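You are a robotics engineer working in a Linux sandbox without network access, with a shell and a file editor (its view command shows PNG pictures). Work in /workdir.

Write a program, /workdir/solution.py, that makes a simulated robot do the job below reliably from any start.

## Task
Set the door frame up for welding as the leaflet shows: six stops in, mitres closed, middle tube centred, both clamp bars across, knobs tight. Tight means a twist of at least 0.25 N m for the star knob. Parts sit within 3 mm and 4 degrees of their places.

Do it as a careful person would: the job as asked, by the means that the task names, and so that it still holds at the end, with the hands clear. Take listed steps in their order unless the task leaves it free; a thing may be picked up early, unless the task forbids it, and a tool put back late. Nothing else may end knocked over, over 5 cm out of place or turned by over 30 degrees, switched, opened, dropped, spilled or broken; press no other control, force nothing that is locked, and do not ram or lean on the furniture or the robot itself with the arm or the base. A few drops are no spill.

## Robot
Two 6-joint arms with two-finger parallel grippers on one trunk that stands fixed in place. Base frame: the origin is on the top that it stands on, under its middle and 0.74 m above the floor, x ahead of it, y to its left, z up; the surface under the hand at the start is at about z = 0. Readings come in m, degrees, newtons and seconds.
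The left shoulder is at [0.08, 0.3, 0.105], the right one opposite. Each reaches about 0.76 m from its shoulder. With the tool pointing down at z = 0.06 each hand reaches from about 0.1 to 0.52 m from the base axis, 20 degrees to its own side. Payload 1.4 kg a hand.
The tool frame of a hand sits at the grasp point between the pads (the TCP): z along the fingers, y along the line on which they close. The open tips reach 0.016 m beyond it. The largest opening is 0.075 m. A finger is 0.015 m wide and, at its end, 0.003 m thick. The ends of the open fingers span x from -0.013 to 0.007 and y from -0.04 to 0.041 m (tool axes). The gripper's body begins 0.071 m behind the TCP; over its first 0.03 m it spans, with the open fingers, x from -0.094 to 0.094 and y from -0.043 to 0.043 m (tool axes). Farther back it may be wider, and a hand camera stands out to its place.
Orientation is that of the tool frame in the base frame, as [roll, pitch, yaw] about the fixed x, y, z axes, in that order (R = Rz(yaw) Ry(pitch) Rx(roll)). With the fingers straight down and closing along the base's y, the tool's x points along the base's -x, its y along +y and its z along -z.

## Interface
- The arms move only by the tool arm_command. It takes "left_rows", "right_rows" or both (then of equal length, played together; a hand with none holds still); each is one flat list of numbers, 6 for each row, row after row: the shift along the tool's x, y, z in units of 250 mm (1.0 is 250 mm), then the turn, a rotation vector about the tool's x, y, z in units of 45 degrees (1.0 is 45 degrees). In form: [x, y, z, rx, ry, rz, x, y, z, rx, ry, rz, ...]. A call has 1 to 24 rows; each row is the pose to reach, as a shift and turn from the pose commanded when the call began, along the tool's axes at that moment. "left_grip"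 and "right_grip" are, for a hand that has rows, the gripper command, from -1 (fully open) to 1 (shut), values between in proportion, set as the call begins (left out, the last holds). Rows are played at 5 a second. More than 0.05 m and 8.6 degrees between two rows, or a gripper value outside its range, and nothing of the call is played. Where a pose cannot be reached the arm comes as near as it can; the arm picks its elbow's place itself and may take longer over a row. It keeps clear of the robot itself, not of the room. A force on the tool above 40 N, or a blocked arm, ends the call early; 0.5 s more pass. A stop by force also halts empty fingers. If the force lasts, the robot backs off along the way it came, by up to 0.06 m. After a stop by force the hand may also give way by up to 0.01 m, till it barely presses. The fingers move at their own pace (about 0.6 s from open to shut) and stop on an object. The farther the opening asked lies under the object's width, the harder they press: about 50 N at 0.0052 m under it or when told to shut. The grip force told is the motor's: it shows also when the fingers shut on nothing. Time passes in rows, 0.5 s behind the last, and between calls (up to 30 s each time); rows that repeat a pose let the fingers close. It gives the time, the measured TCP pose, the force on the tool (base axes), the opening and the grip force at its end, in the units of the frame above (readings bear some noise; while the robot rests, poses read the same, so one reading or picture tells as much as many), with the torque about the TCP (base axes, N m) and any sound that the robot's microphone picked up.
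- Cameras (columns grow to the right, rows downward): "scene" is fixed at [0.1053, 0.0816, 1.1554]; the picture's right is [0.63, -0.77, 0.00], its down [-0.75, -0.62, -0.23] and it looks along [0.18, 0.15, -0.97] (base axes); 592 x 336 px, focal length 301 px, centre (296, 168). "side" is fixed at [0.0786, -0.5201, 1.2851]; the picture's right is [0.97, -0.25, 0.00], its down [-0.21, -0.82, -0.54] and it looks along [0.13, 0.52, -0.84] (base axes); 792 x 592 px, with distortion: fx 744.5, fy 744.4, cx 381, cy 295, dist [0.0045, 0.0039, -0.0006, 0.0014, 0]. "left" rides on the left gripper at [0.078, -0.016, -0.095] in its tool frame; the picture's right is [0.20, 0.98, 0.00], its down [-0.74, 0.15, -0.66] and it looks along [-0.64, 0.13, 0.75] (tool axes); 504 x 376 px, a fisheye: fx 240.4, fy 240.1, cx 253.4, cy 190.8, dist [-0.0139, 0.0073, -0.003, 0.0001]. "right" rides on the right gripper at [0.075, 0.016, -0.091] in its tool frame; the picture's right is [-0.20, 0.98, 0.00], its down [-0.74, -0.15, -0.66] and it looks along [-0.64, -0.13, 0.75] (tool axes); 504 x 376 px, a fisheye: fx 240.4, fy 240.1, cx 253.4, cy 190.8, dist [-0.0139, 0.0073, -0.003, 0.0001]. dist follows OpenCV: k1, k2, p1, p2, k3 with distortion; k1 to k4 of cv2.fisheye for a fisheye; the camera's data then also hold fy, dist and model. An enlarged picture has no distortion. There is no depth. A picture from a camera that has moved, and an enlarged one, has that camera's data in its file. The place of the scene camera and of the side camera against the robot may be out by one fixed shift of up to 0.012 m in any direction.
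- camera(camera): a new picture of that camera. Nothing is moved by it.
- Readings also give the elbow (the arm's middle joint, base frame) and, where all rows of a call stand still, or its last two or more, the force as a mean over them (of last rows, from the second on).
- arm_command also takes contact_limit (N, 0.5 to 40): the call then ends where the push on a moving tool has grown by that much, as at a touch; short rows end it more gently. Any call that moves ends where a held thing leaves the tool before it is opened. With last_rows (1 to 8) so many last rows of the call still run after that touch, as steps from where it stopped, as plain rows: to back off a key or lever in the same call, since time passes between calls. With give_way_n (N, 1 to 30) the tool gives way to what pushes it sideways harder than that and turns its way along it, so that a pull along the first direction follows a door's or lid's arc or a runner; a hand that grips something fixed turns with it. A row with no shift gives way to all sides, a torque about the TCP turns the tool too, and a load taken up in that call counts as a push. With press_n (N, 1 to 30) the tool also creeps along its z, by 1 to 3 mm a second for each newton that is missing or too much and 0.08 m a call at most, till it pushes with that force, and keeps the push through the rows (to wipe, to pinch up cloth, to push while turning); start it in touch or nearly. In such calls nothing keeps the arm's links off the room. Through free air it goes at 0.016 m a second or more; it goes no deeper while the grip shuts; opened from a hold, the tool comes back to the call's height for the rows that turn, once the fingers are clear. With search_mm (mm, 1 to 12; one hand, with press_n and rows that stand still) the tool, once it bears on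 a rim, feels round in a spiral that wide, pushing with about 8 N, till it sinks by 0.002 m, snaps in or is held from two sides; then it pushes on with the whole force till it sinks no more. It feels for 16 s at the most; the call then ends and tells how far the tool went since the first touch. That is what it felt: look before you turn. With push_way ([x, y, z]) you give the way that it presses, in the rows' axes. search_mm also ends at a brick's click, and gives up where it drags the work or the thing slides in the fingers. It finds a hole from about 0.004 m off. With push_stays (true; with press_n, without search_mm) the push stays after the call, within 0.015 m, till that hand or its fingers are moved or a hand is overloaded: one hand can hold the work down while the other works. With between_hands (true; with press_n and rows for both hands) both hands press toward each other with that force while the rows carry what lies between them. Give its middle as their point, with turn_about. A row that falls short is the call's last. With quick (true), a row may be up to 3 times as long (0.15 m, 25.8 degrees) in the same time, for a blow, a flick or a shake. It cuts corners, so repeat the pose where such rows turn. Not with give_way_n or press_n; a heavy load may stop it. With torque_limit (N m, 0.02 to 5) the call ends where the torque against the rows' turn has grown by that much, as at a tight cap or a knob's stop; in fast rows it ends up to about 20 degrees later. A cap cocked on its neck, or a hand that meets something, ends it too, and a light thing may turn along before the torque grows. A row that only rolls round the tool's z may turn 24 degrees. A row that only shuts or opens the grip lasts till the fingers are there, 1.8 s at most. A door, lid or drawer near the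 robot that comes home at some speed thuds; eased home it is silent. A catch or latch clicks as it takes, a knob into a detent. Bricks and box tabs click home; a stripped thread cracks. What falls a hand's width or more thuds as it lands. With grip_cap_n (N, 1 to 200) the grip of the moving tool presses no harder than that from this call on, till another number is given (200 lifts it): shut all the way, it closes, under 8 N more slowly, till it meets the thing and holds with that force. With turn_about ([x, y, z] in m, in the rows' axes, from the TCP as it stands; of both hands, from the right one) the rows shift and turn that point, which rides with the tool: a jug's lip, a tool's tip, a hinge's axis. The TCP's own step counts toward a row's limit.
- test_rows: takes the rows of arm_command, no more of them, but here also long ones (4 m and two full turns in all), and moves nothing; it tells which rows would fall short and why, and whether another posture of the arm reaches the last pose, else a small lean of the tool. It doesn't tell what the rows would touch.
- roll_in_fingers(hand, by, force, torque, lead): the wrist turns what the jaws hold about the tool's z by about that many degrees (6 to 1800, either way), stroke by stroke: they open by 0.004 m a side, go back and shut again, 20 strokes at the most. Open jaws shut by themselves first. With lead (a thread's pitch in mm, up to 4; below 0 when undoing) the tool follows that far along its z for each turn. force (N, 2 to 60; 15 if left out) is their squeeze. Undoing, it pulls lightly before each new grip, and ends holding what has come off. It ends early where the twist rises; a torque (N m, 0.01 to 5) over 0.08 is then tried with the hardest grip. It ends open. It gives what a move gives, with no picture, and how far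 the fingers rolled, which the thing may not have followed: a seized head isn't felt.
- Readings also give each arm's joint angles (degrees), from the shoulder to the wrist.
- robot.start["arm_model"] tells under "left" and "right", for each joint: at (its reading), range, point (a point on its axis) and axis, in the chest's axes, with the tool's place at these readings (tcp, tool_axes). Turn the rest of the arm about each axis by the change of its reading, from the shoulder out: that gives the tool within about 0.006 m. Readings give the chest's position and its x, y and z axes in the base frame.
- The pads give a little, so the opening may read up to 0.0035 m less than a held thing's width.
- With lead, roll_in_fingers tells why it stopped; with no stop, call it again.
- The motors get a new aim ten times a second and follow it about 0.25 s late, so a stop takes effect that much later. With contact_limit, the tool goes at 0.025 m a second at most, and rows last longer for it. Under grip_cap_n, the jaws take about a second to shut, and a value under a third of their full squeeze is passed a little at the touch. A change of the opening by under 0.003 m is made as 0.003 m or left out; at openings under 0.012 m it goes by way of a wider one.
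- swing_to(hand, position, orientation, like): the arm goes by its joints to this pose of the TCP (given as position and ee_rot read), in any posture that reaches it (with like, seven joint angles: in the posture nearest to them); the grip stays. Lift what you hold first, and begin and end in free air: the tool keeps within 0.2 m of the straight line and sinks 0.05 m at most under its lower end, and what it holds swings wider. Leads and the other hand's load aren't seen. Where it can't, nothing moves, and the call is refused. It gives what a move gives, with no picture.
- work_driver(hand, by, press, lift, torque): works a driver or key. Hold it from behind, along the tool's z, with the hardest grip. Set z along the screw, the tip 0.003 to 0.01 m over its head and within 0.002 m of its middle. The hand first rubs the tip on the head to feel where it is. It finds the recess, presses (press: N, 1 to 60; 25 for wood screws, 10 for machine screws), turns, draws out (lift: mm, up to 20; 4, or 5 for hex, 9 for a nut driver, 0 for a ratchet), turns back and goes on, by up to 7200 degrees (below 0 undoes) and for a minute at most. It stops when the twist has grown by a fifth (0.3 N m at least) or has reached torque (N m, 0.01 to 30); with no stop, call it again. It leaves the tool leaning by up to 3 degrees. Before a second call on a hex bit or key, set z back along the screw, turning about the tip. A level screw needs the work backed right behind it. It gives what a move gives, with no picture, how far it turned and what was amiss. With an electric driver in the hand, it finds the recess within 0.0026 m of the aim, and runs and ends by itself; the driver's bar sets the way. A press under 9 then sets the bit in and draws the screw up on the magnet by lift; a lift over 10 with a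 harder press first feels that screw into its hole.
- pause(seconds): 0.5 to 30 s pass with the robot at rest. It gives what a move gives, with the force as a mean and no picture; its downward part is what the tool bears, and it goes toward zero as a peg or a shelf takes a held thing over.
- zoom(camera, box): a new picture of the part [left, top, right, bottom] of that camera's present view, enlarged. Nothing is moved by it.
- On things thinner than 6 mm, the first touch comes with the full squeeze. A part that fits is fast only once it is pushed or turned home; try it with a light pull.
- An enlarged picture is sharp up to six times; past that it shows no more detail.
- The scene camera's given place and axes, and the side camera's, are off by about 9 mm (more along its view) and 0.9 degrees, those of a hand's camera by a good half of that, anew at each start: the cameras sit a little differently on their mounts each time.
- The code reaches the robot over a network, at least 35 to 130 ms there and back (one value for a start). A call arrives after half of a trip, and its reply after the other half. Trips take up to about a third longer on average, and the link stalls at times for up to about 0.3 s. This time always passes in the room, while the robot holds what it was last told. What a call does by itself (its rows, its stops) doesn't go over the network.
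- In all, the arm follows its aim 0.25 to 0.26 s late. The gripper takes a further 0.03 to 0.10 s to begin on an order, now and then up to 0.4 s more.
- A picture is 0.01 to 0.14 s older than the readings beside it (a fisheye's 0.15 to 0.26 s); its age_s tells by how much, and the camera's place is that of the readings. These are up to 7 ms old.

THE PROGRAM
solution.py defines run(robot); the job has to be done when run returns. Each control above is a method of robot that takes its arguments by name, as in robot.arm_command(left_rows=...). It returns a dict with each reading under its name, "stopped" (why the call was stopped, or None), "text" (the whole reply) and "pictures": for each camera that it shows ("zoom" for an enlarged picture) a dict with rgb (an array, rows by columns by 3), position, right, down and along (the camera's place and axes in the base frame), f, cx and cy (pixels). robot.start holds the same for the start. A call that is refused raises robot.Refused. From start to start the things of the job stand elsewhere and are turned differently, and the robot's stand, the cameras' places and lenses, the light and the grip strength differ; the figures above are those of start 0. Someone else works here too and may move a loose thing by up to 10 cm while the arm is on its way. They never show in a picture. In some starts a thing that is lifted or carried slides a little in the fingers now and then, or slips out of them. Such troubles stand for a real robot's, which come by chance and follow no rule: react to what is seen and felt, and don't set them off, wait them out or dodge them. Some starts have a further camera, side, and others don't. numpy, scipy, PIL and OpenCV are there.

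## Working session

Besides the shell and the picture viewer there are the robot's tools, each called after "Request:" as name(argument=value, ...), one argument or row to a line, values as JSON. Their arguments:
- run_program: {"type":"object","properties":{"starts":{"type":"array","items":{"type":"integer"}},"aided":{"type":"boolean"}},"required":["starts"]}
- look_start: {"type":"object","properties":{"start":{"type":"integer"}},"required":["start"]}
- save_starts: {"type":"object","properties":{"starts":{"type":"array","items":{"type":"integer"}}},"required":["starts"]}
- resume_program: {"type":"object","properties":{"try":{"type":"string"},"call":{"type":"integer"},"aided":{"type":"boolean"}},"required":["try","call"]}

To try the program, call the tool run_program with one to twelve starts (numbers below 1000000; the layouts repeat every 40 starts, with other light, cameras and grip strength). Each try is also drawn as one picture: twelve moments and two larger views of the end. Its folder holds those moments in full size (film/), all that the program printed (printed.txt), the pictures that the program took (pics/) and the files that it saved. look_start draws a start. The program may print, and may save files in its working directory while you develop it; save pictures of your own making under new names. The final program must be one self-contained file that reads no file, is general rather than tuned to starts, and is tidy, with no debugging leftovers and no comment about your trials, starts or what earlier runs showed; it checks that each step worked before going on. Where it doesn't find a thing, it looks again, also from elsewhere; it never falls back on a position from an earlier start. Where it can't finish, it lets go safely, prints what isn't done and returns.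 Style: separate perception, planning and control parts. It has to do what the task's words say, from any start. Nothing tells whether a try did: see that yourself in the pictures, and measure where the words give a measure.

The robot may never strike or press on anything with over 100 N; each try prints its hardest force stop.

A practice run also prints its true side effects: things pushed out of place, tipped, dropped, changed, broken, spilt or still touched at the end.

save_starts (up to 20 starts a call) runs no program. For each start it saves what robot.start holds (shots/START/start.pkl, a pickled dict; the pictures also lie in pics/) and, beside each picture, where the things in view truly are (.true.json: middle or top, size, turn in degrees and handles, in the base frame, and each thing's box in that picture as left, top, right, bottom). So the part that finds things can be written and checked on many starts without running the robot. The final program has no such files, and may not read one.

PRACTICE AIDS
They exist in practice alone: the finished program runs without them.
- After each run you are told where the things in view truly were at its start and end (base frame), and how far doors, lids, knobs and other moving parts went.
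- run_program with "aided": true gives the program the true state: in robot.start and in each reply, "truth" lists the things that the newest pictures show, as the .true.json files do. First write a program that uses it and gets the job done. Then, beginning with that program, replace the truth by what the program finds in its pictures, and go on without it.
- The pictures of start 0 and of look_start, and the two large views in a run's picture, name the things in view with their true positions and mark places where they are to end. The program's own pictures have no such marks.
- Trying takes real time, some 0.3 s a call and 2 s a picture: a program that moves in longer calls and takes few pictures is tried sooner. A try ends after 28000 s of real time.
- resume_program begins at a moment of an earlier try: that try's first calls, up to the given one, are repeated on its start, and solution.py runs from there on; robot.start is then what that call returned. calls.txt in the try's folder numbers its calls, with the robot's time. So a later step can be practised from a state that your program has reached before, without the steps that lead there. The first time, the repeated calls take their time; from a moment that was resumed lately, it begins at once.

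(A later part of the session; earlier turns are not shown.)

```bash
cd /workdir && wc -l src/*.py dev/*.py && cat b.sh r.sh tp.sh ls.sh && cat src/00_head.py src/10_things.py
```

```text
   106 src/00_head.py
   122 src/05_shape.py
   135 src/10_things.py
   138 src/20_kin.py
   104 src/25_world.py
   100 src/30_view.py
   123 src/31_fit.py
   100 src/32_plate.py
   198 src/34_survey.py
   361 src/40_plan.py
   263 src/50_control.py
   380 src/60_job.py
    11 dev/bias.py
    23 dev/cam0.py
   159 dev/debug.py
    41 dev/dims.py
    17 dev/e1.py
    32 dev/e2.py
    21 dev/e3.py
    11 dev/e4.py
    33 dev/e5.py
    26 dev/e6.py
    59 dev/e7.py
    26 dev/e8.py
    33 dev/k1.py
    42 dev/kin.py
    36 dev/kin2.py
    10 dev/kin3.py
    28 dev/kin4.py
    34 dev/kin5.py
    20 dev/kin6.py
    16 dev/lib.py
    14 dev/n1.py
    27 dev/n1a.py
    26 dev/n1b.py
    17 dev/n1c.py
    18 dev/n2.py
    12 dev/n2a.py
   159 dev/old_control.py
    27 dev/pl.py
    24 dev/reg.py
    23 dev/rl.py
    26 dev/tdims.py
    30 dev/tfit.py
    56 dev/tplan.py
    22 dev/tsurvey.py
    37 dev/x0.py
    24 dev/x1.py
    77 dev/x2.py
  3427 total
#!/bin/sh
cat src/*.py dev/debug.py "$@" > solution.py && python3 -m py_compile solution.py && wc -l solution.py
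#!/bin/sh
# r.sh RUNDIR CALL [script with def _body(job, extra)]
python3 - "$@" > tmp/resume.py <<'PY'
import sys,base64
print('_BLOB = %r' % base64.b64encode(open('%s/ck_%s.pkl' % (sys.argv[1], sys.argv[2]), 'rb').read()))
print(open(sys.argv[3]).read() if len(sys.argv) > 3 else 'def _body(job, extra): job.work()')
print('def _resume(robot): _body(*_restore(robot, _BLOB, %s))' % sys.argv[2])
PY
./b.sh tmp/resume.py
#!/bin/sh
cd /workdir; python3 dev/tplan.py $(seq 0 2 38) > tmp/pa0.txt 2>&1 &
python3 dev/tplan.py $(seq 1 2 39) > tmp/pa1.txt 2>&1; wait; cat tmp/pa0.txt tmp/pa1.txt | sort -n > tmp/plan_all.txt
grep -E "FAIL|NOPATH|RAKE|MISS|Error|line" tmp/plan_all.txt | sed -E 's/ [slhmk][LR][0-9]+\/[0-9]+( |$)/ /g; s/ [slhmk][LR][0-9]+\/[0-9]+( |$)/ /g' | cut -c1-220
#!/bin/sh
# condensed log: ls.sh RUNDIR
grep -E " move | rake |PRINT|sink ->|survey|STOPPED|SHORT|camera_error|SOUND|END|calibrate|Error|search|stroke -> True|grip_in_seat|File" $1/log.txt | sed -E 's/ q \[[^]]*\]//g; s/new:.*seated://; s/ +/ /g; s/lean/L/g; s/ gap 16//g; s/None at//g' | cut -c1-${2:-170}
"""Sets a door frame up on a welding plate: stops, frame tubes, middle tube, clamp bars, knobs.

Lengths are in metres, joint angles in degrees, poses are 4 x 4 matrices in the base frame.
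The parts of this file: geometry, models of the things and of the robot, perception,
planning, control, and the job that puts them to use.
"""
import collections
import contextlib
import functools
import itertools

import cv2
import numpy as np
from scipy.ndimage import gaussian_filter1d, grey_dilation
from scipy.optimize import linprog
from scipy.spatial import ConvexHull
from scipy.spatial.transform import Rotation

MM = 0.001
X, Y, Z = np.eye(3)


class Trouble(Exception):
    """A step did not work; the job looks again and tries anew."""


# ======================================================================================
# Geometry
# ======================================================================================

def pose(position=(0, 0, 0), rotation=np.eye(3)):
    """Pose, or stack of poses, from positions and rotation matrices."""
    position = np.asarray(position, float)
    out = np.zeros(np.broadcast_shapes(position.shape[:-1], rotation.shape[:-2]) + (4, 4))
    out[..., :3, :3], out[..., :3, 3], out[..., 3, 3] = rotation, position, 1
    return out


def turn(axis, degrees):
    """Pose, or stack of poses, that turns about a unit axis through the origin."""
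    angle = np.radians(np.asarray(degrees, float))[..., None, None]
    cross = np.cross(np.eye(3), axis)
    return pose(rotation=np.eye(3) + np.sin(angle) * cross + (1 - np.cos(angle)) * cross @ cross)


def inverse(T):
    back = np.swapaxes(T[..., :3, :3], -1, -2)
    return pose(-(back @ T[..., :3, 3:])[..., 0], back)


def apply(T, points):
    """Points (n x 3) carried by a pose, or by each of a stack of poses."""
    return points @ np.swapaxes(T[..., :3, :3], -1, -2) + T[..., None, :3, 3]


def small_move(step):
    """Pose from a shift and a rotation vector in radians."""
    return pose(step[:3], cv2.Rodrigues(np.array(step[3:6], float))[0])


def as_step(T):
    """Shift and rotation vector of a pose, or of a stack of poses."""
    return np.concatenate([T[..., :3, 3], Rotation.from_matrix(T[..., :3, :3]).as_rotvec()], -1)


def raised(T, height):
    return pose(np.multiply.outer(height, Z)) @ T


def norm(vectors):
    return np.linalg.norm(vectors, axis=-1)


def unit(vectors):
    return vectors / (norm(vectors)[..., None] + 1e-12)


def heading(vector):
    return np.degrees(np.arctan2(vector[..., 1], vector[..., 0]))


def angle_between(a, b):
    return np.degrees(np.arccos(np.clip((unit(a) * unit(b)).sum(-1), -1, 1)))


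def nearest(points, others):
    """For each point the nearest of the others, seen from above, and its distance."""
    distance = norm(points[:, None, :2] - others[:, :2])
    return distance.argmin(1), distance.min(1)


def ring(radius, count=32):
    angle = np.arange(count) * 2 * np.pi / count
    return radius * np.stack([np.cos(angle), np.sin(angle)], 1)


def at_height(outline, z):
    outline = np.asarray(outline, float)
    return np.concatenate([outline, np.full(outline.shape[:-1] + (1,), z)], -1)


def lattice(*ranges):
    """All combinations of the given values, one to a row."""
    return np.stack(np.meshgrid(*ranges, indexing='ij'), -1).reshape(-1, len(ranges)).astype(float)


# ======================================================================================
# Models of the things
# ======================================================================================

def block(x_from, x_to, y_from, y_to, z_from, z_to):
    outline = oblong(x_from, x_to, y_from, y_to)
    return loft((outline, z_from), (outline, z_to))


def lathe(*profile, at=(0, 0), count=32):
    """A round loft from radii, each with its height."""
    return loft(*((ring(radius, count) + at, z) for radius, z in profile))


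def bore(*profile, at=(0, 0)):
    return lathe(*profile, at=at, count=16)[:, ::-1]


def tube(length, mitre, rounding=2, wall=1):
    """A square tube with rounded corners along x; its long side faces +y."""
    def ends(section):
        half = length / 2 - mitre * (10 - section[:, 0]) / 20
        return np.array([np.c_[-half, section], np.c_[half, section]]) * MM

    arcs = np.roll(ring(rounding, 8), 4, 0)
    inner = 10 - rounding
    outside = [corner + arcs[(2 * i + j) % 8] for i, corner in enumerate(oblong(-inner, inner, -inner, inner)) for j in range(3)]
    return Shape(ends(np.array(outside)), holes=[ends(oblong(wall - 10, 10 - wall, wall - 10, 10 - wall)[::-1])])


def star_knob():
    star = ring(1, 48) * (17.8 + 2.2 * np.cos(np.arange(48) * np.pi / 4))[:, None]
    return Shape(lathe((9, -14.5), (9, 1.5)), loft((star, 1.5), (star, 13.2), (0.93 * star, 14.5)))


# The plate's frame lies in the middle of its top: x from row 1 to row 4, y from column F to A.
PLATE_TOP = 0.024
HOLE_NAMES = [column + row for column in 'ABCDEF' for row in '1234']
HOLES = at_height(lattice(2.5 - np.arange(6), np.arange(4) - 1.5)[:, ::-1] * 0.05, 0)
STUDS, STUD_TOP = np.array([[0, 0.05, 0], [0, -0.05, 0]]), 0.0445
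PLATE = Shape(block(-105, 105, -155, 155, -17, 0), block(-100, 100, -169, 169, -24, -17),
              holes=[bore((8.1, -17), (8.1, -1), (9.1, 0), at=hole[:2] / MM) for hole in HOLES])
STUD = Shape(lathe((3.8, 0), (3.8, 43.5), (3, STUD_TOP / MM), count=16))
RACK_TOP = 0.023
RACK_HOLES = at_height(lattice([-0.024, 0.024], [-0.045, 0, 0.045]), 0)
RACK = Shape(block(-42, 42, -64, 64, -19, 0), block(-42, 42, -76, 76, -23, -19),
             holes=[bore((8.5, -15), (8.5, 0), at=hole[:2] / MM) for hole in RACK_HOLES])
# The leaflet's frame lies in the middle of its board's lower edge, x pointing under the board.
LEAFLET = Shape(loft((oblong(0, 140, -210, 210), 0), (oblong(132, 140, -210, 210), 265)),
                loft((oblong(100, 193, -150, 150), 0), (oblong(100, 140, -150, 150), 230)))
WALL = Shape(block(0, 20, -1000, 1000, 0, 125))

STOP_SHAPE = Shape(lathe((6.5, -20.5), (8, -19), (8, -5.5)), lathe((12, -5.5), (12, 18), (9.5, 20.5)))
BAR_SHAPE = Shape(block(-60, 60, -12, 12, -6, 6), holes=[bore((5.75, -6), (4.75, -5), (4.75, 5), (5.75, 6))])


TOOL_DOWN = turn(Y, 180)


def spins(count):
    return turn(Z, np.arange(count) * 360 / count)


def resting(shape, tilt):
    """The pose of a shape that rests on the level 0 with a given tilt."""
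    return raised(tilt, -apply(tilt, shape.corners)[:, 2].min())


class Kind:
    """What is known of one kind of loose part. Its frame lies in its middle, z up as it is used.

    patch   length and width of its coloured patch seen from above
    rests   the ways it can lie, each with the turns to try when it is looked for; the usual way first
    twins   turns that leave its look the same
    grasps  poses of the tool in its frame, with the jaws' width and the cost of each
    stages  its way into its seat: shifts along its y, each with a height
    slack   how closely it has to keep to that way below the first stage
    leeway  how far its ends may lie from their places
    press   how far the tool goes on along its y to press it against its stops
    stroke  how far the tool has to be able to turn it in its seat
    """
    PAD = 8 * MM    # from the TCP on to the middle of the pads' ends

    def __init__(self, name, shape, colour, patch, rests, twins, sides, leans, backs, stages, slack, leeway,
                 alongs=(0,), height=0, press=0, stroke=0):
        self.name, self.shape, self.colour, self.patch = name, shape, colour, np.array(patch) * MM
        self.rests = [(resting(shape, tilt), np.array(turns)) for tilt, turns in rests]
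        self.twins, self.press, self.stroke = spins(twins), press * MM, stroke
        self.stages, self.slack, self.leeway = np.insert(stages, 0, 0, 1) * MM, slack * MM, leeway * MM
        side, lean, back, along = lattice(range(len(sides)), leans, backs, alongs).T
        yaw, width = np.array(sides, float)[side.astype(int)].T
        self.grasps = (pose(np.c_[along, 0 * along, height + 0 * along] * MM) @ turn(Z, yaw) @ TOOL_DOWN
                       @ turn(Y, lean) @ pose(-np.outer(self.PAD + back * MM, Z)))
        self.widths = width * MM
        self.costs = (along / 30) ** 2 + 0.1 * (back - min(backs)) + 0.1 * (width - width.min())


KNOB_STROKE, KNOB_PROBE = 120, 6    # degrees of one stroke, and of the further turn that feels whether it is tight
KNOB_OPENING = 0.054                # the jaws turn back round the star at this opening
UPRIGHT, ALL_ROUND = np.eye(4), range(0, 360, 30)
BOTH_WAYS, LEANS = ((0, 20), (180, 20)), (-30, -20, -10, 0, 10, 20, 30, 38, 45)
MITRED_RESTS = ((UPRIGHT, (0, 180)), (turn(X, -90), (0,)), (turn(X, 90), (0,)))
STOP = Kind('stop', STOP_SHAPE, 'brass', (24, 24),
            ((UPRIGHT, (0,)), (turn(Y, 90), ALL_ROUND), (turn(Y, 180), (0,))),
            24, ((0, 24),), range(-180, 180, 5), (0, 3), ((0, 17), (0, -4)), 4, 2, height=6.5)
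LONG_TUBE = Kind('long tube', tube(224, 20), 'steel', (204, 20), MITRED_RESTS,
                 1, BOTH_WAYS, LEANS, (1, 5), ((-2, 29), (-1.5, 9), (-0.5, 1.5)), 0.5, 1.2, (-40, -20, 0, 20, 40), press=3)
SHORT_TUBE = Kind('short tube', tube(124, 20), 'steel', (104, 20), MITRED_RESTS,
                  1, BOTH_WAYS, LEANS, (1, 5), ((0.9, 29), (1.2, 22), (1.2, 15), (1.2, 8), (0, 1.5)), 0.6, 1.5, (-24, -12, 0, 12, 24))
MIDDLE_TUBE = Kind('middle tube', tube(84, 0), 'steel', (84, 20), ((UPRIGHT, (0,)),),
                   2, BOTH_WAYS[:1], LEANS, (1, 5), ((0, 23), (0, 15), (0, 1.5)), 0.9, 1.7, (-20, -10, 0, 10, 20))
BAR = Kind('clamp bar', BAR_SHAPE, 'red', (120, 24), ((UPRIGHT, (0,)), (turn(X, 90), (0,))),
           2, ((0, 24),), LEANS, (4.5, 7.5), ((0, 27), (0, 15), (0, 1)), 3, 2.2, (-45, -30, -15, 0, 15, 30, 45))
KNOB = Kind('star knob', star_knob(), 'dark', (34, 34),
            ((UPRIGHT, (0, 20, 40)), (turn(Y, 61) @ turn(Z, 30), ALL_ROUND), (turn(Y, 180), (0, 20, 40))),
            6, ((0, 36), (30, 40)), range(-180, 180, 10), (0, 3), ((0, 15), (0, 4)), 4, 3, height=8,
            stroke=KNOB_STROKE + KNOB_PROBE)


def seat(x, y, z, yaw=0):
    return pose(np.array([x, y, z]) * MM) @ turn(Z, yaw)


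# The leaflet's steps in their order: each kind with its seats in the plate's frame.
STEPS = (
    (STOP, {name: pose(HOLES[HOLE_NAMES.index(name)] + 5.5 * MM * Z) for name in ('B1', 'E1', 'F2', 'A3', 'B4', 'E4')}),
    (LONG_TUBE, {'row 4': seat(52.9, 0, 10, -90), 'row 1': seat(-52.9, 0, 10, 90)}),
    (SHORT_TUBE, {'column A': seat(0, 101.7, 10), 'column F': seat(0, -101.7, 10, 180)}),
    (MIDDLE_TUBE, {'the middle': seat(0, 0, 10)}),
    (BAR, {'the left stud': seat(0, 50, 26), 'the right stud': seat(0, -50, 26)}),
    (KNOB, {'the left stud': seat(0, 50, 46.5), 'the right stud': seat(0, -50, 46.5)}),
)
KINDS = [kind for kind, _ in STEPS]
```

```bash
cd /workdir && cat src/50_control.py
```

```text
# ======================================================================================
# Control
# ======================================================================================

class Stopped(Trouble):
    """The robot ended a move early."""


def fewest_joints(J, error, scatter):
    """Joint changes that take most of an error away, using no joint whose scatter costs more than it gains."""
    best = (np.inf, None)
    for used in itertools.product((False, True), repeat=6):
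        part = J * used
        change = np.linalg.solve(part.T @ part + 0.5 * np.eye(6), part.T @ error)
        cost = ((error - part @ change) ** 2).sum() + 0.4 * ((part * scatter) ** 2).sum() + 0.1 * sum(used) + 0.5 * change @ change
        if any(used) and cost < best[0]:
            best = (cost, change)
    return best[1]


class Arm:
    """Drives one arm by its joints and makes up for their friction and backlash.

    A joint trails its command by a lag that depends on the way it last moved, and the link
    trails the motor by the backlash. Joint angles in and out of this class are the links'.
    """
    LAG = np.array([[-0.42, -1.25, -1.40, -1.35, -1.0, -0.75], [0.42, 1.15, 0.90, 1.30, 1.0, 0.75]])
    BACKLASH = np.array([0.135, 0.07, 0.04, 0.07, 0.15, 0.065])
    BREAKAWAY = np.array([0.25, 0.35, 0.30, 0.35, 0.30, 0.25])      # what a pulse needs beyond the lag
    SCATTER = np.array([0.10, 0.20, 0.27, 0.20, 0.10, 0.10])        # how far a pulse misses its aim
    REST = 0.75                                                     # share of the lag kept at rest
    ROW_SHIFT, ROW_TURN = 0.042, np.radians(7.8)

    def __init__(self, robot, hand):
        self.robot, self.hand = robot, hand
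        self.read, self.play = np.zeros(6), np.zeros(6)     # the motors' angles, and the links' against them
        self._take(robot.start)
        self.eye = View(robot.start['pictures'][hand])
        self.model = ArmModel(hand, inverse(self.read_pose) @ self.eye.given)
        self.lag, self.breakaway = self.LAG.copy(), np.tile(self.BREAKAWAY, (2, 1))
        self.way, self.command = np.ones(6), self.read
        self.load = None            # the part in the fingers
        self.held = None            # its pose in the tool frame

    # ---- state

    def _take(self, reply):
        rotation = Rotation.from_euler('xyz', reply[self.hand + '_ee_rot'], degrees=True).as_matrix()
        self.read_pose = pose(reply[self.hand + '_position'], rotation)
        read = joint_angles(self.hand, self.read_pose)
        if not np.isfinite(read).all():
            read = np.delete(np.array(reply[self.hand + '_joint angles'], float), 2)
        self.read, self.play = read, np.clip(self.play - 0.7 * (read - self.read), -self.BACKLASH, self.BACKLASH)
        self.width, self.twist = reply[self.hand + '_width'], abs(reply[self.hand + '_ft_torque'][2])

    @property
    def q(self):
        return self.read + self.play

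    @property
    def tool(self):
        return self.model.tool(self.q)

    @property
    def load_pose(self):
        return self.tool @ self.held

    @property
    def holding(self):
        return self.load is not None and self.width > 0.008

    @property
    def parked(self):
        return abs(self.q - PARKED).max() < 4

    @property
    def fingers(self):
        return Body(finger_shape(round(self.width / MM)), self.tool)

    @staticmethod
    def _friction(q):
        """How the friction scales with the posture: the shoulder's grows with the reach."""
        scale = np.ones(6)
        scale[1] = 0.5 + 0.66 * np.sin(np.radians(q[1])) + 0.35 * np.sin(np.radians(q[1] + q[2] - ELBOW_BEND))
        return np.maximum(scale, 0.5)

    def _command_for(self, q, share=1.0):
        return q + self.BACKLASH * self.way + share * np.where(self.way > 0, self.lag[1], self.lag[0]) * self._friction(q)

    # ---- calls

    def anchor(self):
        """Commands the arm to where it is, so that it is known from where the relative rows count."""
        q = self.command = np.clip(self.read, JOINT_MIN + 1, JOINT_MAX - 1)
        T = tool_pose(self.hand, q)
        with contextlib.suppress(self.robot.Refused):
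            self._take(self.robot.swing_to(
                hand=self.hand, position=T[:3, 3].tolist(), like=np.insert(q, 2, 0).tolist(),
                orientation=Rotation.from_matrix(T[:3, :3]).as_euler('xyz', degrees=True).tolist()))

    def _send(self, commands, **options):
        """Plays joint commands as rows, split where a row or a call would be too long."""
        joints = [self.command]
        for q in np.clip(commands, JOINT_MIN + 0.3, JOINT_MAX - 0.3):
            for count in itertools.count(1):
                between = np.linspace(joints[-1], q, count + 1)
                T = tool_pose(self.hand, between)
                steps = as_step(inverse(T[:-1]) @ T[1:])
                if norm(steps[:, :3]).max() < self.ROW_SHIFT and norm(steps[:, 3:]).max() < self.ROW_TURN:
                    break
            joints += list(between[1:])
        joints = np.array(joints[1:])
        for batch in np.array_split(joints, -(-len(joints) // 18)):
            steps = as_step(inverse(tool_pose(self.hand, self.command)) @ tool_pose(self.hand, batch))
            rows = steps / np.repeat([0.25, np.pi / 4], 3)
            reply = self.robot.arm_command(**{self.hand + '_rows': rows.ravel().tolist()}, **options)
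            self._take(reply)
            self.command = batch[-1]
            if reply['stopped'] or 'out of reach' in reply['text']:
                self.anchor()
                raise Stopped(reply['stopped']) if reply['stopped'] else Trouble('the arm falls short of a place')

    # ---- moves

    def follow(self, path, free=True, **options):
        """Moves through joint angles; in free air the joints' lags are learnt from the outcome."""
        last, command, commands, travel = self.q, self.command, [], np.zeros(6)
        for q in path:
            moving, before = abs(q - last) > 0.08, self.way
            self.way = np.where(moving, np.sign(q - last), self.way)
            if (self.way != before).any() or not commands:
                commands.append(np.where(moving & ((self.way != before) | (not commands)),
                                         self._command_for(last, self.REST), command))
            command = np.where(moving, self._command_for(q), command)
            commands.append(command)
            travel = travel * (self.way == before) + moving * abs(q - last)
            last = np.where(moving, q, last)
        self._send(commands + [command], **options)
        self.play = np.where(travel > 0.6, -self.BACKLASH * self.way, self.play)
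        if free:
            seen = (self.command - self.read) / self._friction(self.read)
            for joint in np.flatnonzero(travel > 0.8):
                side = int(self.way[joint] > 0)
                usual = self.LAG[side, joint]
                self.lag[side, joint] += 0.3 * (np.clip(seen[joint], usual - 0.8, usual + 0.8) - self.lag[side, joint])

    def move_to(self, tool, step=0.012, **options):
        self.follow(straight(self.model, self.tool, tool, step), **options)

    def rise(self):
        """Goes straight up to the hover, as far as the arm reaches."""
        path = self.model.solve(raised(self.tool, np.linspace(0, HOVER, 5)[1:]))
        self.follow(path[np.isfinite(path).all(1)])

    def angle_about(self, axis, tool):
        """How far the tool has gone clockwise from a pose about the z of another."""
        return -heading((inverse(axis) @ self.tool @ inverse(tool) @ axis)[:3, 0])

    def circle(self, axis, tool, angle, step=4, **options):
        """Goes round the z of one pose until the tool stands clockwise by an angle from another."""
        now = self.angle_about(axis, tool)
        angles = np.linspace(now, angle, int(abs(angle - now) / step) + 2)[1:]
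        path = self.model.solve(axis @ turn(Z, -angles) @ inverse(axis) @ tool)
        if not np.isfinite(path).all():
            raise Trouble('a place is out of reach')
        self.follow(path, **options)

    def nudge(self, change):
        """Moves joints by fractions of a degree: a short pulse breaks each loose, friction stops it."""
        before, moving = self.q, change != 0
        self.way = np.where(moving, np.sign(change), self.way)
        side, joints = (self.way > 0).astype(int), np.arange(6)
        rest = np.where(moving, self._command_for(before, self.REST), self.command)
        pulse = self._command_for(before + 1.2 * change) + self.way * self.breakaway[side, joints]
        after = self._command_for(before + change, self.REST)
        self._send([rest, np.where(moving, pulse, rest), np.where(moving, after, rest)])
        short = (change - (self.q - before)) * self.way
        self.breakaway[side, joints] += moving * np.clip(0.6 * short, -0.15, 0.15)
        self.breakaway = np.clip(self.breakaway, -0.3, 0.9)

    def settle(self, target, point=None, shift=0.5 * MM, height=MM, lean=0.6, spin=0.4, rounds=20, sight=None):
        """Brings the tool to a pose, judged at a point that rides with it. Tells whether it got there.

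        The function sight, if given, corrects the arm's model before the pose counts as reached.
        """
        point = target[:3, 3] if point is None else point
        scale, confirmed = np.array([shift, shift, height, lean, lean, spin]), sight is None
        for _ in range(rounds):
            wanted = target @ inverse(self.tool)
            here = apply(inverse(wanted), point[None])[0]
            error = np.r_[point - here, np.degrees(as_step(wanted)[3:])] / scale
            if max(norm(error[:2]), abs(error[2]), norm(error[3:5]), abs(error[5])) > 1:
                J = self.model.jacobian(self.q, here) / scale[:, None]
                self.nudge(np.clip(fewest_joints(J, error, self.SCATTER), -2, 2))
                confirmed = sight is None
            elif confirmed:
                return True
            else:
                sight()
                confirmed = True
        return False

    def carry_to(self, at, step=0.012, **options):
        self.move_to(at @ inverse(self.held), step, **options)

    def settle_load(self, at, **precision):
        return self.settle(at @ inverse(self.held), at[:3, 3], **precision)

    def set_opening(self, opening, rows=4, **options):
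        self._send([self.command] * rows, **{self.hand + '_grip': 1 - 2 * min(opening / FULL_OPENING, 1)}, **options)

    def grip(self, part, hold):
        """Shuts the fingers on a part, which they centre and turn to lie along them."""
        self.set_opening(0)
        self.load = part
        off = as_step(inverse(self.tool) @ part.pose @ hold.grasp)
        self.held = small_move(off * [1, 0, 1, 0, 1, 0]) @ inverse(hold.grasp)
        if abs(self.width + 1.5 * MM - hold.width) > 6 * MM:
            self.release(hold.opening, part.pose)
            raise Trouble(f'the fingers missed a {part.kind.name}')

    def release(self, opening, at):
        self.load.pose, self.load = at, None
        self.set_opening(opening)

    # ---- pictures

    def look(self, points=None, margin=0):
        """A picture from the hand: the whole, or enlarged round some points."""
        camera = self.eye.camera = self.tool @ self.model.mount
        if points is None:
            picture = self.robot.camera(camera=self.hand)['pictures'][self.hand]
        else:
            pixels, border = self.eye.pixels(points), margin / self.eye.pixel_size(points).mean()
            low = np.clip(pixels.min(0) - border, 0, self.eye.size - 20)
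            high = np.clip(pixels.max(0) + border, low + 20, self.eye.size)
            picture = self.robot.zoom(camera=self.hand, box=[*map(float, low), *map(float, high)])['pictures']['zoom']
        return View(picture, camera)


class FixedCamera:
    """Takes enlarged pictures with a camera that overlooks the table."""

    def __init__(self, robot, name):
        self.robot, self.name, self.eye = robot, name, View(robot.start['pictures'][name])

    def _zoom(self, corner, size):
        return self.robot.zoom(camera=self.name, box=np.r_[corner, corner + size].tolist())['pictures']['zoom']

    def overview(self, tiles=3):
        """A sharp picture of all that it sees."""
        whole, size = self.robot.camera(camera=self.name)['pictures'][self.name], self.eye.size / tiles
        pictures = [self._zoom(corner * size, size) for corner in lattice(range(tiles), range(tiles))]
        return View(stitch(whole, pictures, tiles), self.eye.camera)

    def close_ups(self, points):
        """The sharpest pictures that it gives of some points, in tiles."""
        pixels, size = self.eye.pixels(points), self.eye.size / 6
        counts = np.minimum(np.ceil(np.ptp(pixels, axis=0) / size), 6).astype(int)
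        first = np.clip((pixels.min(0) + pixels.max(0) - counts * size) / 2, 0, self.eye.size - counts * size)
        return [View(self._zoom(first + corner * size, size), self.eye.camera) for corner in lattice(*map(range, counts))]
```

```bash
cd /workdir && cat src/40_plan.py
```

```text
# ======================================================================================
# Planning
# ======================================================================================

HOVER = 0.045           # a hand looks from this far over its work, and comes and goes straight up and down
LINK_RADIUS = 0.045
ROBOT_BERTH = 0.04      # an arm may refuse to come nearer than this to the robot's own body
RELAY_COST = 4          # of putting a part down on the way, against a cost of 1 for an awkward grasp


class NoWay(Trouble):
    """An arm cannot get to a posture."""


class Surroundings:
    """What one arm has to keep clear of while the other is parked."""

    def __init__(self, world, models, hand, without=None):
        self.model, self.robot = models[hand], [POLE, *trunks(models, hand)]
        self.bodies = [*world.bodies(without), *trunks(models, hand)]

    def room_for(self, points, limit=0.02):
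        return np.minimum(clearance(points, self.bodies, limit), points[..., 2])

    def room_for_links(self, q):
        return clearance(self.model.links(q), self.bodies, 0.02 + LINK_RADIUS).min(-1) - LINK_RADIUS

    def room_from_robot(self, q, points):
        """How far the links and points that ride with the tool stay from the robot's own body."""
        links = clearance(self.model.links(q), self.robot, ROBOT_BERTH + LINK_RADIUS).min(-1) - LINK_RADIUS
        return np.minimum(clearance(apply(self.model.tool(q), points), self.robot, ROBOT_BERTH).min(-1), links)


def hand_margin(points):
    """The room that points of the hand need: little at the fingertips, more farther up."""
    return np.interp(points[:, 2], [-0.07, 0.005], [4 * MM, 1.2 * MM])


def straight(model, start, end, step):
    """Joint angles that take the tool from one pose to another in steps of a given length."""
    move = as_step(inverse(start) @ end)
    count = int(max(norm(move[:3]), 0.1 * norm(move[3:])) / step) + 1
    path = model.solve(np.array([start @ small_move(move * (i + 1) / count) for i in range(count)]))
    if not np.isfinite(path).all():
        raise Trouble('a place is out of reach')
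    return path


# ---- ways through the air

def path_room(around, path, points):
    """The least room that the arm and points riding with its tool have along a path, at each of its samples."""
    samples = [path[:1]]
    for start, end in zip(path, path[1:]):
        count = int(abs((end - start) * [1, 1, 1, 0.6, 0.6, 0.4]).max() / 2) + 1
        samples.append(np.linspace(start, end, count + 1)[1:])
    q = np.concatenate(samples)
    return np.min([around.room_for(apply(around.model.tool(q), points)).min(1), around.room_for_links(q),
                   around.room_from_robot(q, points) / 2], 0)


def ways_between(model, start, goal):
    """Paths between two postures: first low ones, then with the arm raised and drawn in, then roundabout ones."""
    def way_out(q, lift, tuck):
        lifted = model.solve(raised(model.tool(q), lift))
        lifted = lifted if joint_room(lifted) > 0 else q
        return [q, lifted, lifted + tuck * (TUCKED - lifted) * [0, 1, 1, 1, 1, 0]]

    for lift, tuck in ((0, 0), (0.025, 0), (0.05, 0), (0, 0.3), (0.05, 0.3), (0, 0.6), (0.05, 0.6), (0, 1), (0.08, 1)):
        yield np.array(way_out(start, lift, tuck) + way_out(goal, lift, tuck)[::-1])
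    rng = np.random.default_rng(0)
    for _ in range(150):
        first, last = way_out(start, 0.03, 0)[:2], way_out(goal, 0.03, 0)[1::-1]
        via = first[1] + rng.uniform(size=6) * (last[0] - first[1]) + rng.normal(size=6) * [15, 12, 15, 12, 15, 20]
        if joint_room(via) > 2:
            yield np.array([*first, via, *last])


def plan_path(around, start, goal, points):
    """The first way between two postures that keeps well clear, or else the roomiest."""
    best, found = 2 * MM, None
    for path in ways_between(around.model, start, goal):
        room = path_room(around, path, points)
        if room.min() >= min(0.018, room[0] - MM, room[-1] - MM) and (room[4:-4] > 0.01).all():
            return path[1:]
        if room[2:].min() > best:
            best, found = room[2:].min(), path[1:]
    if found is None:
        raise NoWay('no free way for the arm')
    return found


def calibration_postures(around, plate, room, seed, count=10):
    """Postures with some room, as unlike each other as can be, from which the hand's camera sees the plate."""
    model = around.model
    q = np.random.default_rng(seed).uniform([-40, 0, 40, 35, 62, -100], [70, 55, 110, 84, 118, 100], (6000, 6))
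    tools = model.tool(q)
    cameras = tools @ model.mount @ turn(X, 15)
    aims = plate.position - cameras[:, :3, 3]
    good = ((abs(tools[:, 2, 3] - 0.16) < 0.04) & (abs(tools[:, 0, 3] - 0.33) < 0.13)
            & (angle_between(tools[:, :3, 2], -Z) < 35) & (angle_between(aims, cameras[:, :3, 2]) < 24))
    good[good] = around.room_for(apply(tools[good], hand_shape(model.hand, 75).corners), room).min(1) >= room
    q = q[good & (norm(aims) <= max(0.27, np.sort(norm(aims[good]))[:26].max()))]
    chosen = [0]
    for _ in range(count - 1):
        chosen.append(norm((q[:, None] - q[chosen]) / [1, 1, 1, 1, 0.7, 2]).min(1).argmax())
    return sorted(q[chosen], key=lambda posture: posture[5])


# ---- grasps, and ways of a part to its seat

def failure_cost(failures, hand, tools):
    """What tool poses cost for being like those that came to nothing."""
    def alike(failed):
        return (norm(tools[..., :3, 3] - failed[:3, 3]) < 0.02) & ((tools * failed)[..., :3, :3].sum((-1, -2)) > 2.8)

    return 1.5 * sum(alike(failed) for name, failed in failures if name == hand)


class Hold:
    """How one hand holds a part that lies at a pose: the tool in the part's frame, and how far to open."""

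    def __init__(self, site, key, gap):
        side, twin, grasp = self.key = key
        self.site, self.hand, self.at = site, list(HANDS)[side], site.poses[twin]
        self.grasp, self.width = site.kind.grasps[grasp], site.kind.widths[grasp]
        self.opening = self.width + gap

    @property
    def tool(self):
        return self.at @ self.grasp


class Site:
    """A pose of a part with the cost of each hand, twin and grasp there.

    Costs are first rough, and are made exact only for the holds that a plan wants.
    """
    GAPS = ((16 * MM, 0), (11 * MM, 0.3), (7 * MM, 0.9))     # the jaws' spare opening and its cost

    def __init__(self, world, models, kind, at, part=None, seat=None):
        self.models, self.kind, self.part, self.seat, self.failures = models, kind, part, seat, world.failures
        self.poses, self.holds = at @ kind.twins, {}
        self.around = {hand: Surroundings(world, models, hand, part) for hand in HANDS}
        self.costs = np.array([self._rough_costs(hand) for hand in HANDS]) + norm(at[:3, 3] - world.plate.position) / 2

    def _tools(self, spin):
        return self.poses[:, None] @ turn(Z, -spin) @ self.kind.grasps

    def _rough_costs(self, hand):
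        stroke, tools = self.kind.stroke if self.seat else 0, self._tools(0)
        lean = angle_between(tools[..., :3, 2], -Z)
        corners = hand_shape(hand, round(self.kind.widths.min() / MM) + 7).corners
        good = lean < (21 if stroke else 62)
        good[good] = (tools[good][:, 2, :3] @ corners.T + tools[good][:, 2, 3:] > hand_margin(corners)).all(1)
        room = np.full(lean.shape, 90.0)
        for height, spin in [(0, 0), (HOVER, 0)] + [(0, spin) for spin in range(stroke, 0, -32)]:
            q = self.models[hand].solve(raised(self._tools(spin)[good], height))
            room[good] = np.minimum(room[good], joint_room(q, 6 if height else 14))
            good &= room > 2.5
        if good.any() and (self.part or self.seat):
            good[good] = (self.around[hand].room_for(apply(tools[good], corners), 5 * MM) > hand_margin(corners)).all(1)
        costs = (lean / (25 if self.seat else 35)) ** 2 + np.maximum(1 - room / 12, 0) ** 2
        return np.where(good, costs + failure_cost(self.failures, hand, tools), np.inf)

    def best_hold(self, side, grasp):
        """The cheapest hold with a hand and grasp, or None if looking closer has changed its cost."""
        key = side, self.costs[side, :, grasp].argmin(), grasp
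        if key not in self.holds:
            self.holds[key], extra = self._look_closer(key)
            self.costs[key] += extra
            if extra:
                return None
        return self.holds[key]

    def _look_closer(self, key):
        for gap, cost in self.GAPS:
            hold = Hold(self, key, gap)
            tools, around = raised(hold.tool, np.array([0, 0.012, 0.025, HOVER])), self.around[hold.hand]
            q, skin = around.model.solve(tools), hand_shape(hold.hand, round(hold.opening / MM)).skin
            if around.room_for_links(q).min() < 0:
                break
            spare = (around.room_for(apply(tools, skin), 8 * MM) - hand_margin(skin)).min()
            if spare > 0 and Body(self.kind.shape, hold.at).distance(apply(hold.tool, skin), 3 * MM).min() > 2 * MM:
                closeness = max(0.99 - around.room_from_robot(q, skin[::3]).min() / ROBOT_BERTH, 0)
                return hold, cost + max(0.6 - spare / (4 * MM), 0) + 5 * closeness
        return None, np.inf


def free_poses(world, models, kind, part, rests):
    """Poses on bare table where a part may be put down: the roomiest in each patch of the table."""
    spots = at_height(lattice(np.arange(0.12, 0.52, 0.02), np.arange(-0.7, 0.71, 0.02)), 0)
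    spots = spots[[world.room_on_table(spot) > kind.shape.reach + 0.05 for spot in spots]]
    spots = spots[norm(spots - POLE.position) > 0.17]
    bodies = [*world.bodies(part), *(model.trunk() for model in models.values())]
    line = np.linspace(-X, X, 9) * (kind.patch[0] - kind.patch[1]) / 2 + 4 * MM * Z
    patches = np.unique((spots[:, :2] / [0.13, 0.17]).round(), axis=0, return_inverse=True)[1].ravel()
    found = []
    for rest in rests:
        upright = rest[2, 2] > 0.9
        for yaw in np.arange(0, 360 / len(kind.twins) if upright else 360, 30):
            places = pose(spots) @ turn(Z, yaw)
            room = clearance(apply(places, line), bodies, 0.07).min(1) - kind.patch[1] / 2
            for patch in np.unique(patches[room > 0.025]):
                found.append(places[np.argmax(room * (patches == patch))] @ rest)
    return found


def cheapest_move(kind, starts, goals, relays):
    """The first move of the cheapest way from a start to a goal, with up to three stops on the table.

    Returns the holds for picking up and for putting down, or None.
    """
    ends, sites = [*goals, *relays], [*goals, *relays, *starts]
    costs = np.array([site.costs.min(1) for site in sites]) + kind.costs / 2
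    for _ in range(1500):
        onward = np.r_[np.zeros(len(goals)), np.full(len(relays), np.inf)]
        for _ in range(4):
            putting = costs[:len(ends)] + onward[:, None, None]
            total = (costs + putting.min(0)).reshape(len(sites), -1)
            onward[len(goals):] = total[len(goals):len(ends)].min(1) + RELAY_COST
        here = len(ends) + total[len(ends):].min(1).argmin()
        if total[here].min() == np.inf:
            return None
        holds = []
        while here >= len(goals) and len(holds) < 8:
            side, grasp = divmod(total[here].argmin(), len(kind.grasps))
            there = putting[:, side, grasp].argmin()
            for index in (here, there):
                holds.append(sites[index].best_hold(side, grasp))
                costs[index] = sites[index].costs.min(1) + kind.costs / 2
            here = there
        if all(holds):
            return holds[:2], total[len(ends):].min()
    return None


def plan_move(world, models, parts, seats):
    """The next move that brings one of some parts of a kind to, or nearer to, one of the seats."""
    kind = parts[0].kind
    starts = [Site(world, models, kind, part.pose, part=part) for part in parts]
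    own = parts[0] if len(parts) == 1 else None
    goals = [Site(world, models, kind, world.plate.pose @ at, own, name) for name, at in seats.items()]
    found = cheapest_move(kind, starts, goals, [])
    if found is None or found[1] > RELAY_COST + 1:
        rests = [rest for rest, _ in kind.rests[:1 + (found is None)]]
        relays = [Site(world, models, kind, at) for at in free_poses(world, models, kind, own, rests)]
        found = cheapest_move(kind, starts, goals, relays) or found
    return found and found[0]


def plan_clearing(world, models, part, hold=None):
    """A move that takes a part to bare table; with a hold, in that hold."""
    kind, start = part.kind, hold.site if hold else Site(world, models, part.kind, part.pose, part=part)
    if hold:
        start.costs[:], start.costs[hold.key] = np.inf, 0
    rests = [rest for rest, _ in kind.rests]
    goals = [Site(world, models, kind, at) for at in free_poses(world, models, kind, None, rests)]
    found = goals and cheapest_move(kind, [start], goals, [])
    return found and found[0]


def plan_retreat(world, models, hold):
    """Where a part goes that cannot go where it was meant to: back, or to bare table if it was perched."""
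    move = Part(hold.site.kind, hold.at).perched and plan_clearing(world, models, hold.site.part, hold)
    return move[1] if move else hold


def between_neighbours(world, part, seat):
    """A tube's seat, shifted along the tube to where it has most room from the other tubes."""
    shifts = np.linspace(-MM, MM, 21) * (part.kind.colour == 'steel')
    tubes = [other for other in world.parts if other.seat and other.kind.colour == 'steel' and other is not part]
    seats = seat @ pose(np.outer(shifts, X))
    room = clearance(apply(seats @ pose(part.kind.stages[-2]), part.shape.skin), tubes, 4 * MM).min(1)
    return seats[np.argmax(room - 0.1 * abs(shifts))]


# ---- raking parts that no hand can grasp where they lie

Rake = collections.namedtuple('Rake', 'hand part start end')


def rake_tool(part, face, lean, roll):
    """The pose of shut fingers that lean over a part from behind, their tips just over the ground."""
    tilt = turn(Y, lean) @ turn(Z, roll) @ TOOL_DOWN
    frame = pose(at_height(part.position[:2], part.corners[:, 2].min())) @ turn(Z, face)
    points, corners = apply(tilt, finger_shape(0).skin), apply(inverse(frame), part.corners)
    up = 3 * MM - points[:, 2].min()
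    front = points[points[:, 2] + up < corners[:, 2].max() + 3 * MM, 0].max()
    return frame @ pose([corners[:, 0].min() - 7 * MM - front, 0, up]) @ tilt


def plan_rake(world, models, parts):
    """The rake that leaves one of some parts where it is best to grasp, or else nearest to an arm."""
    feet, outcomes = np.array([arm_foot(hand) for hand in HANDS]), []
    for part in parts:
        kind, others = part.kind, world.bodies(part)
        if kind.patch[0] > kind.patch[1]:
            ways = lattice(heading(part.pose[:3, 0]) + np.array([-90, 90]), (-25, 0, 25))
        else:
            ways = lattice(range(0, 360, 30), [0])
        for (face, aside), length in itertools.product(ways, (0.03, 0.06, 0.09)):
            way = turn(Z, face + aside)[:3, 0]
            sweep = pose(np.linspace(0.01 * way, length * way, 8) + 2 * MM * Z) @ part.pose
            points = apply(sweep, part.shape.skin)
            if clearance(points, others).min() > 1.5 * MM and world.room_on_table(sweep[-1, :3, 3]) > kind.shape.reach:
                cost = Site(world, models, kind, pose(length * way) @ part.pose, part=part).costs.min()
                cost = min(cost, 20 * norm(feet - sweep[-1, :3, 3]).min()) + abs(aside) / 50
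                outcomes.append((cost + max(1 - clearance(points[-1], others).min() / 0.02, 0), part, face, way, length))
    for _, part, face, way, length in sorted(outcomes, key=lambda outcome: outcome[0]):
        for lean, hand, roll in itertools.product((10, 20, 28, 35, 42), HANDS, (-90, 90)):
            around, start = Surroundings(world, models, hand, part), rake_tool(part, face, lean, roll)
            tools = pose(np.linspace(0 * way, (length + 0.01) * way, 5)) @ start
            tools = np.r_[tools, raised(tools[[0, -1]], HOVER)]
            q, skin = around.model.solve(tools), hand_shape(hand, 0).skin
            if (joint_room(q).min() > 4 and failure_cost(world.failures, hand, start) < 3
                    and (around.room_for(apply(tools, skin)) > hand_margin(skin)).all()
                    and around.room_for_links(q).min() > 0):
                return Rake(hand, part, start, tools[4])
    return None


# ---- the next thing to do

def wants_work(world, part):
    """Whether a seated part needs a hand again; once it is built over, only if it is nearly out of bounds."""
    if part.kind is KNOB:
        return part.seat not in world.tight
    settings, later = world.settings[part.kind, part.seat], KINDS[KINDS.index(part.kind) + 1]
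    leeway = part.kind.leeway + 0.4 * MM * max(settings - 2, 0) if world.open_seats(later) else np.inf
    return not world.tight and settings < 10 and world.misfit(part) > min(leeway, 2.4 * MM)


def choices(world, models):
    """What could be done next, the most urgent first: moves, rakes, or a kind of which a part has to be found."""
    due = next((kind for kind in KINDS if world.open_seats(kind)), None)
    for part in filter(world.is_over_plate, world.loose()):
        if part.kind is due:
            yield plan_move(world, models, [part], world.open_seats(due))
        yield plan_clearing(world, models, part)
    for kind, seats in STEPS:
        if len(world.of_kind(kind)) < len(seats) and (kind not in world.sought or (kind is due and not world.loose(due))):
            yield kind
    for kind, seats in STEPS:
        for part in world.of_kind(kind):
            if part.seat and wants_work(world, part):
                yield plan_move(world, models, [part], {part.seat: seats[part.seat]})
        if kind is due:
            yield plan_move(world, models, world.loose(due), world.open_seats(due))
            yield plan_rake(world, models, world.loose(due))
            for part in world.loose():
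                if part.kind is not due and clearance(part.corners, world.loose(due), 0.08).min() < 0.08:
                    yield plan_clearing(world, models, part)
            return


def plan_next(world, models):
    """The most urgent thing that can be done, or None."""
    return next(filter(None, choices(world, models)), None)
```

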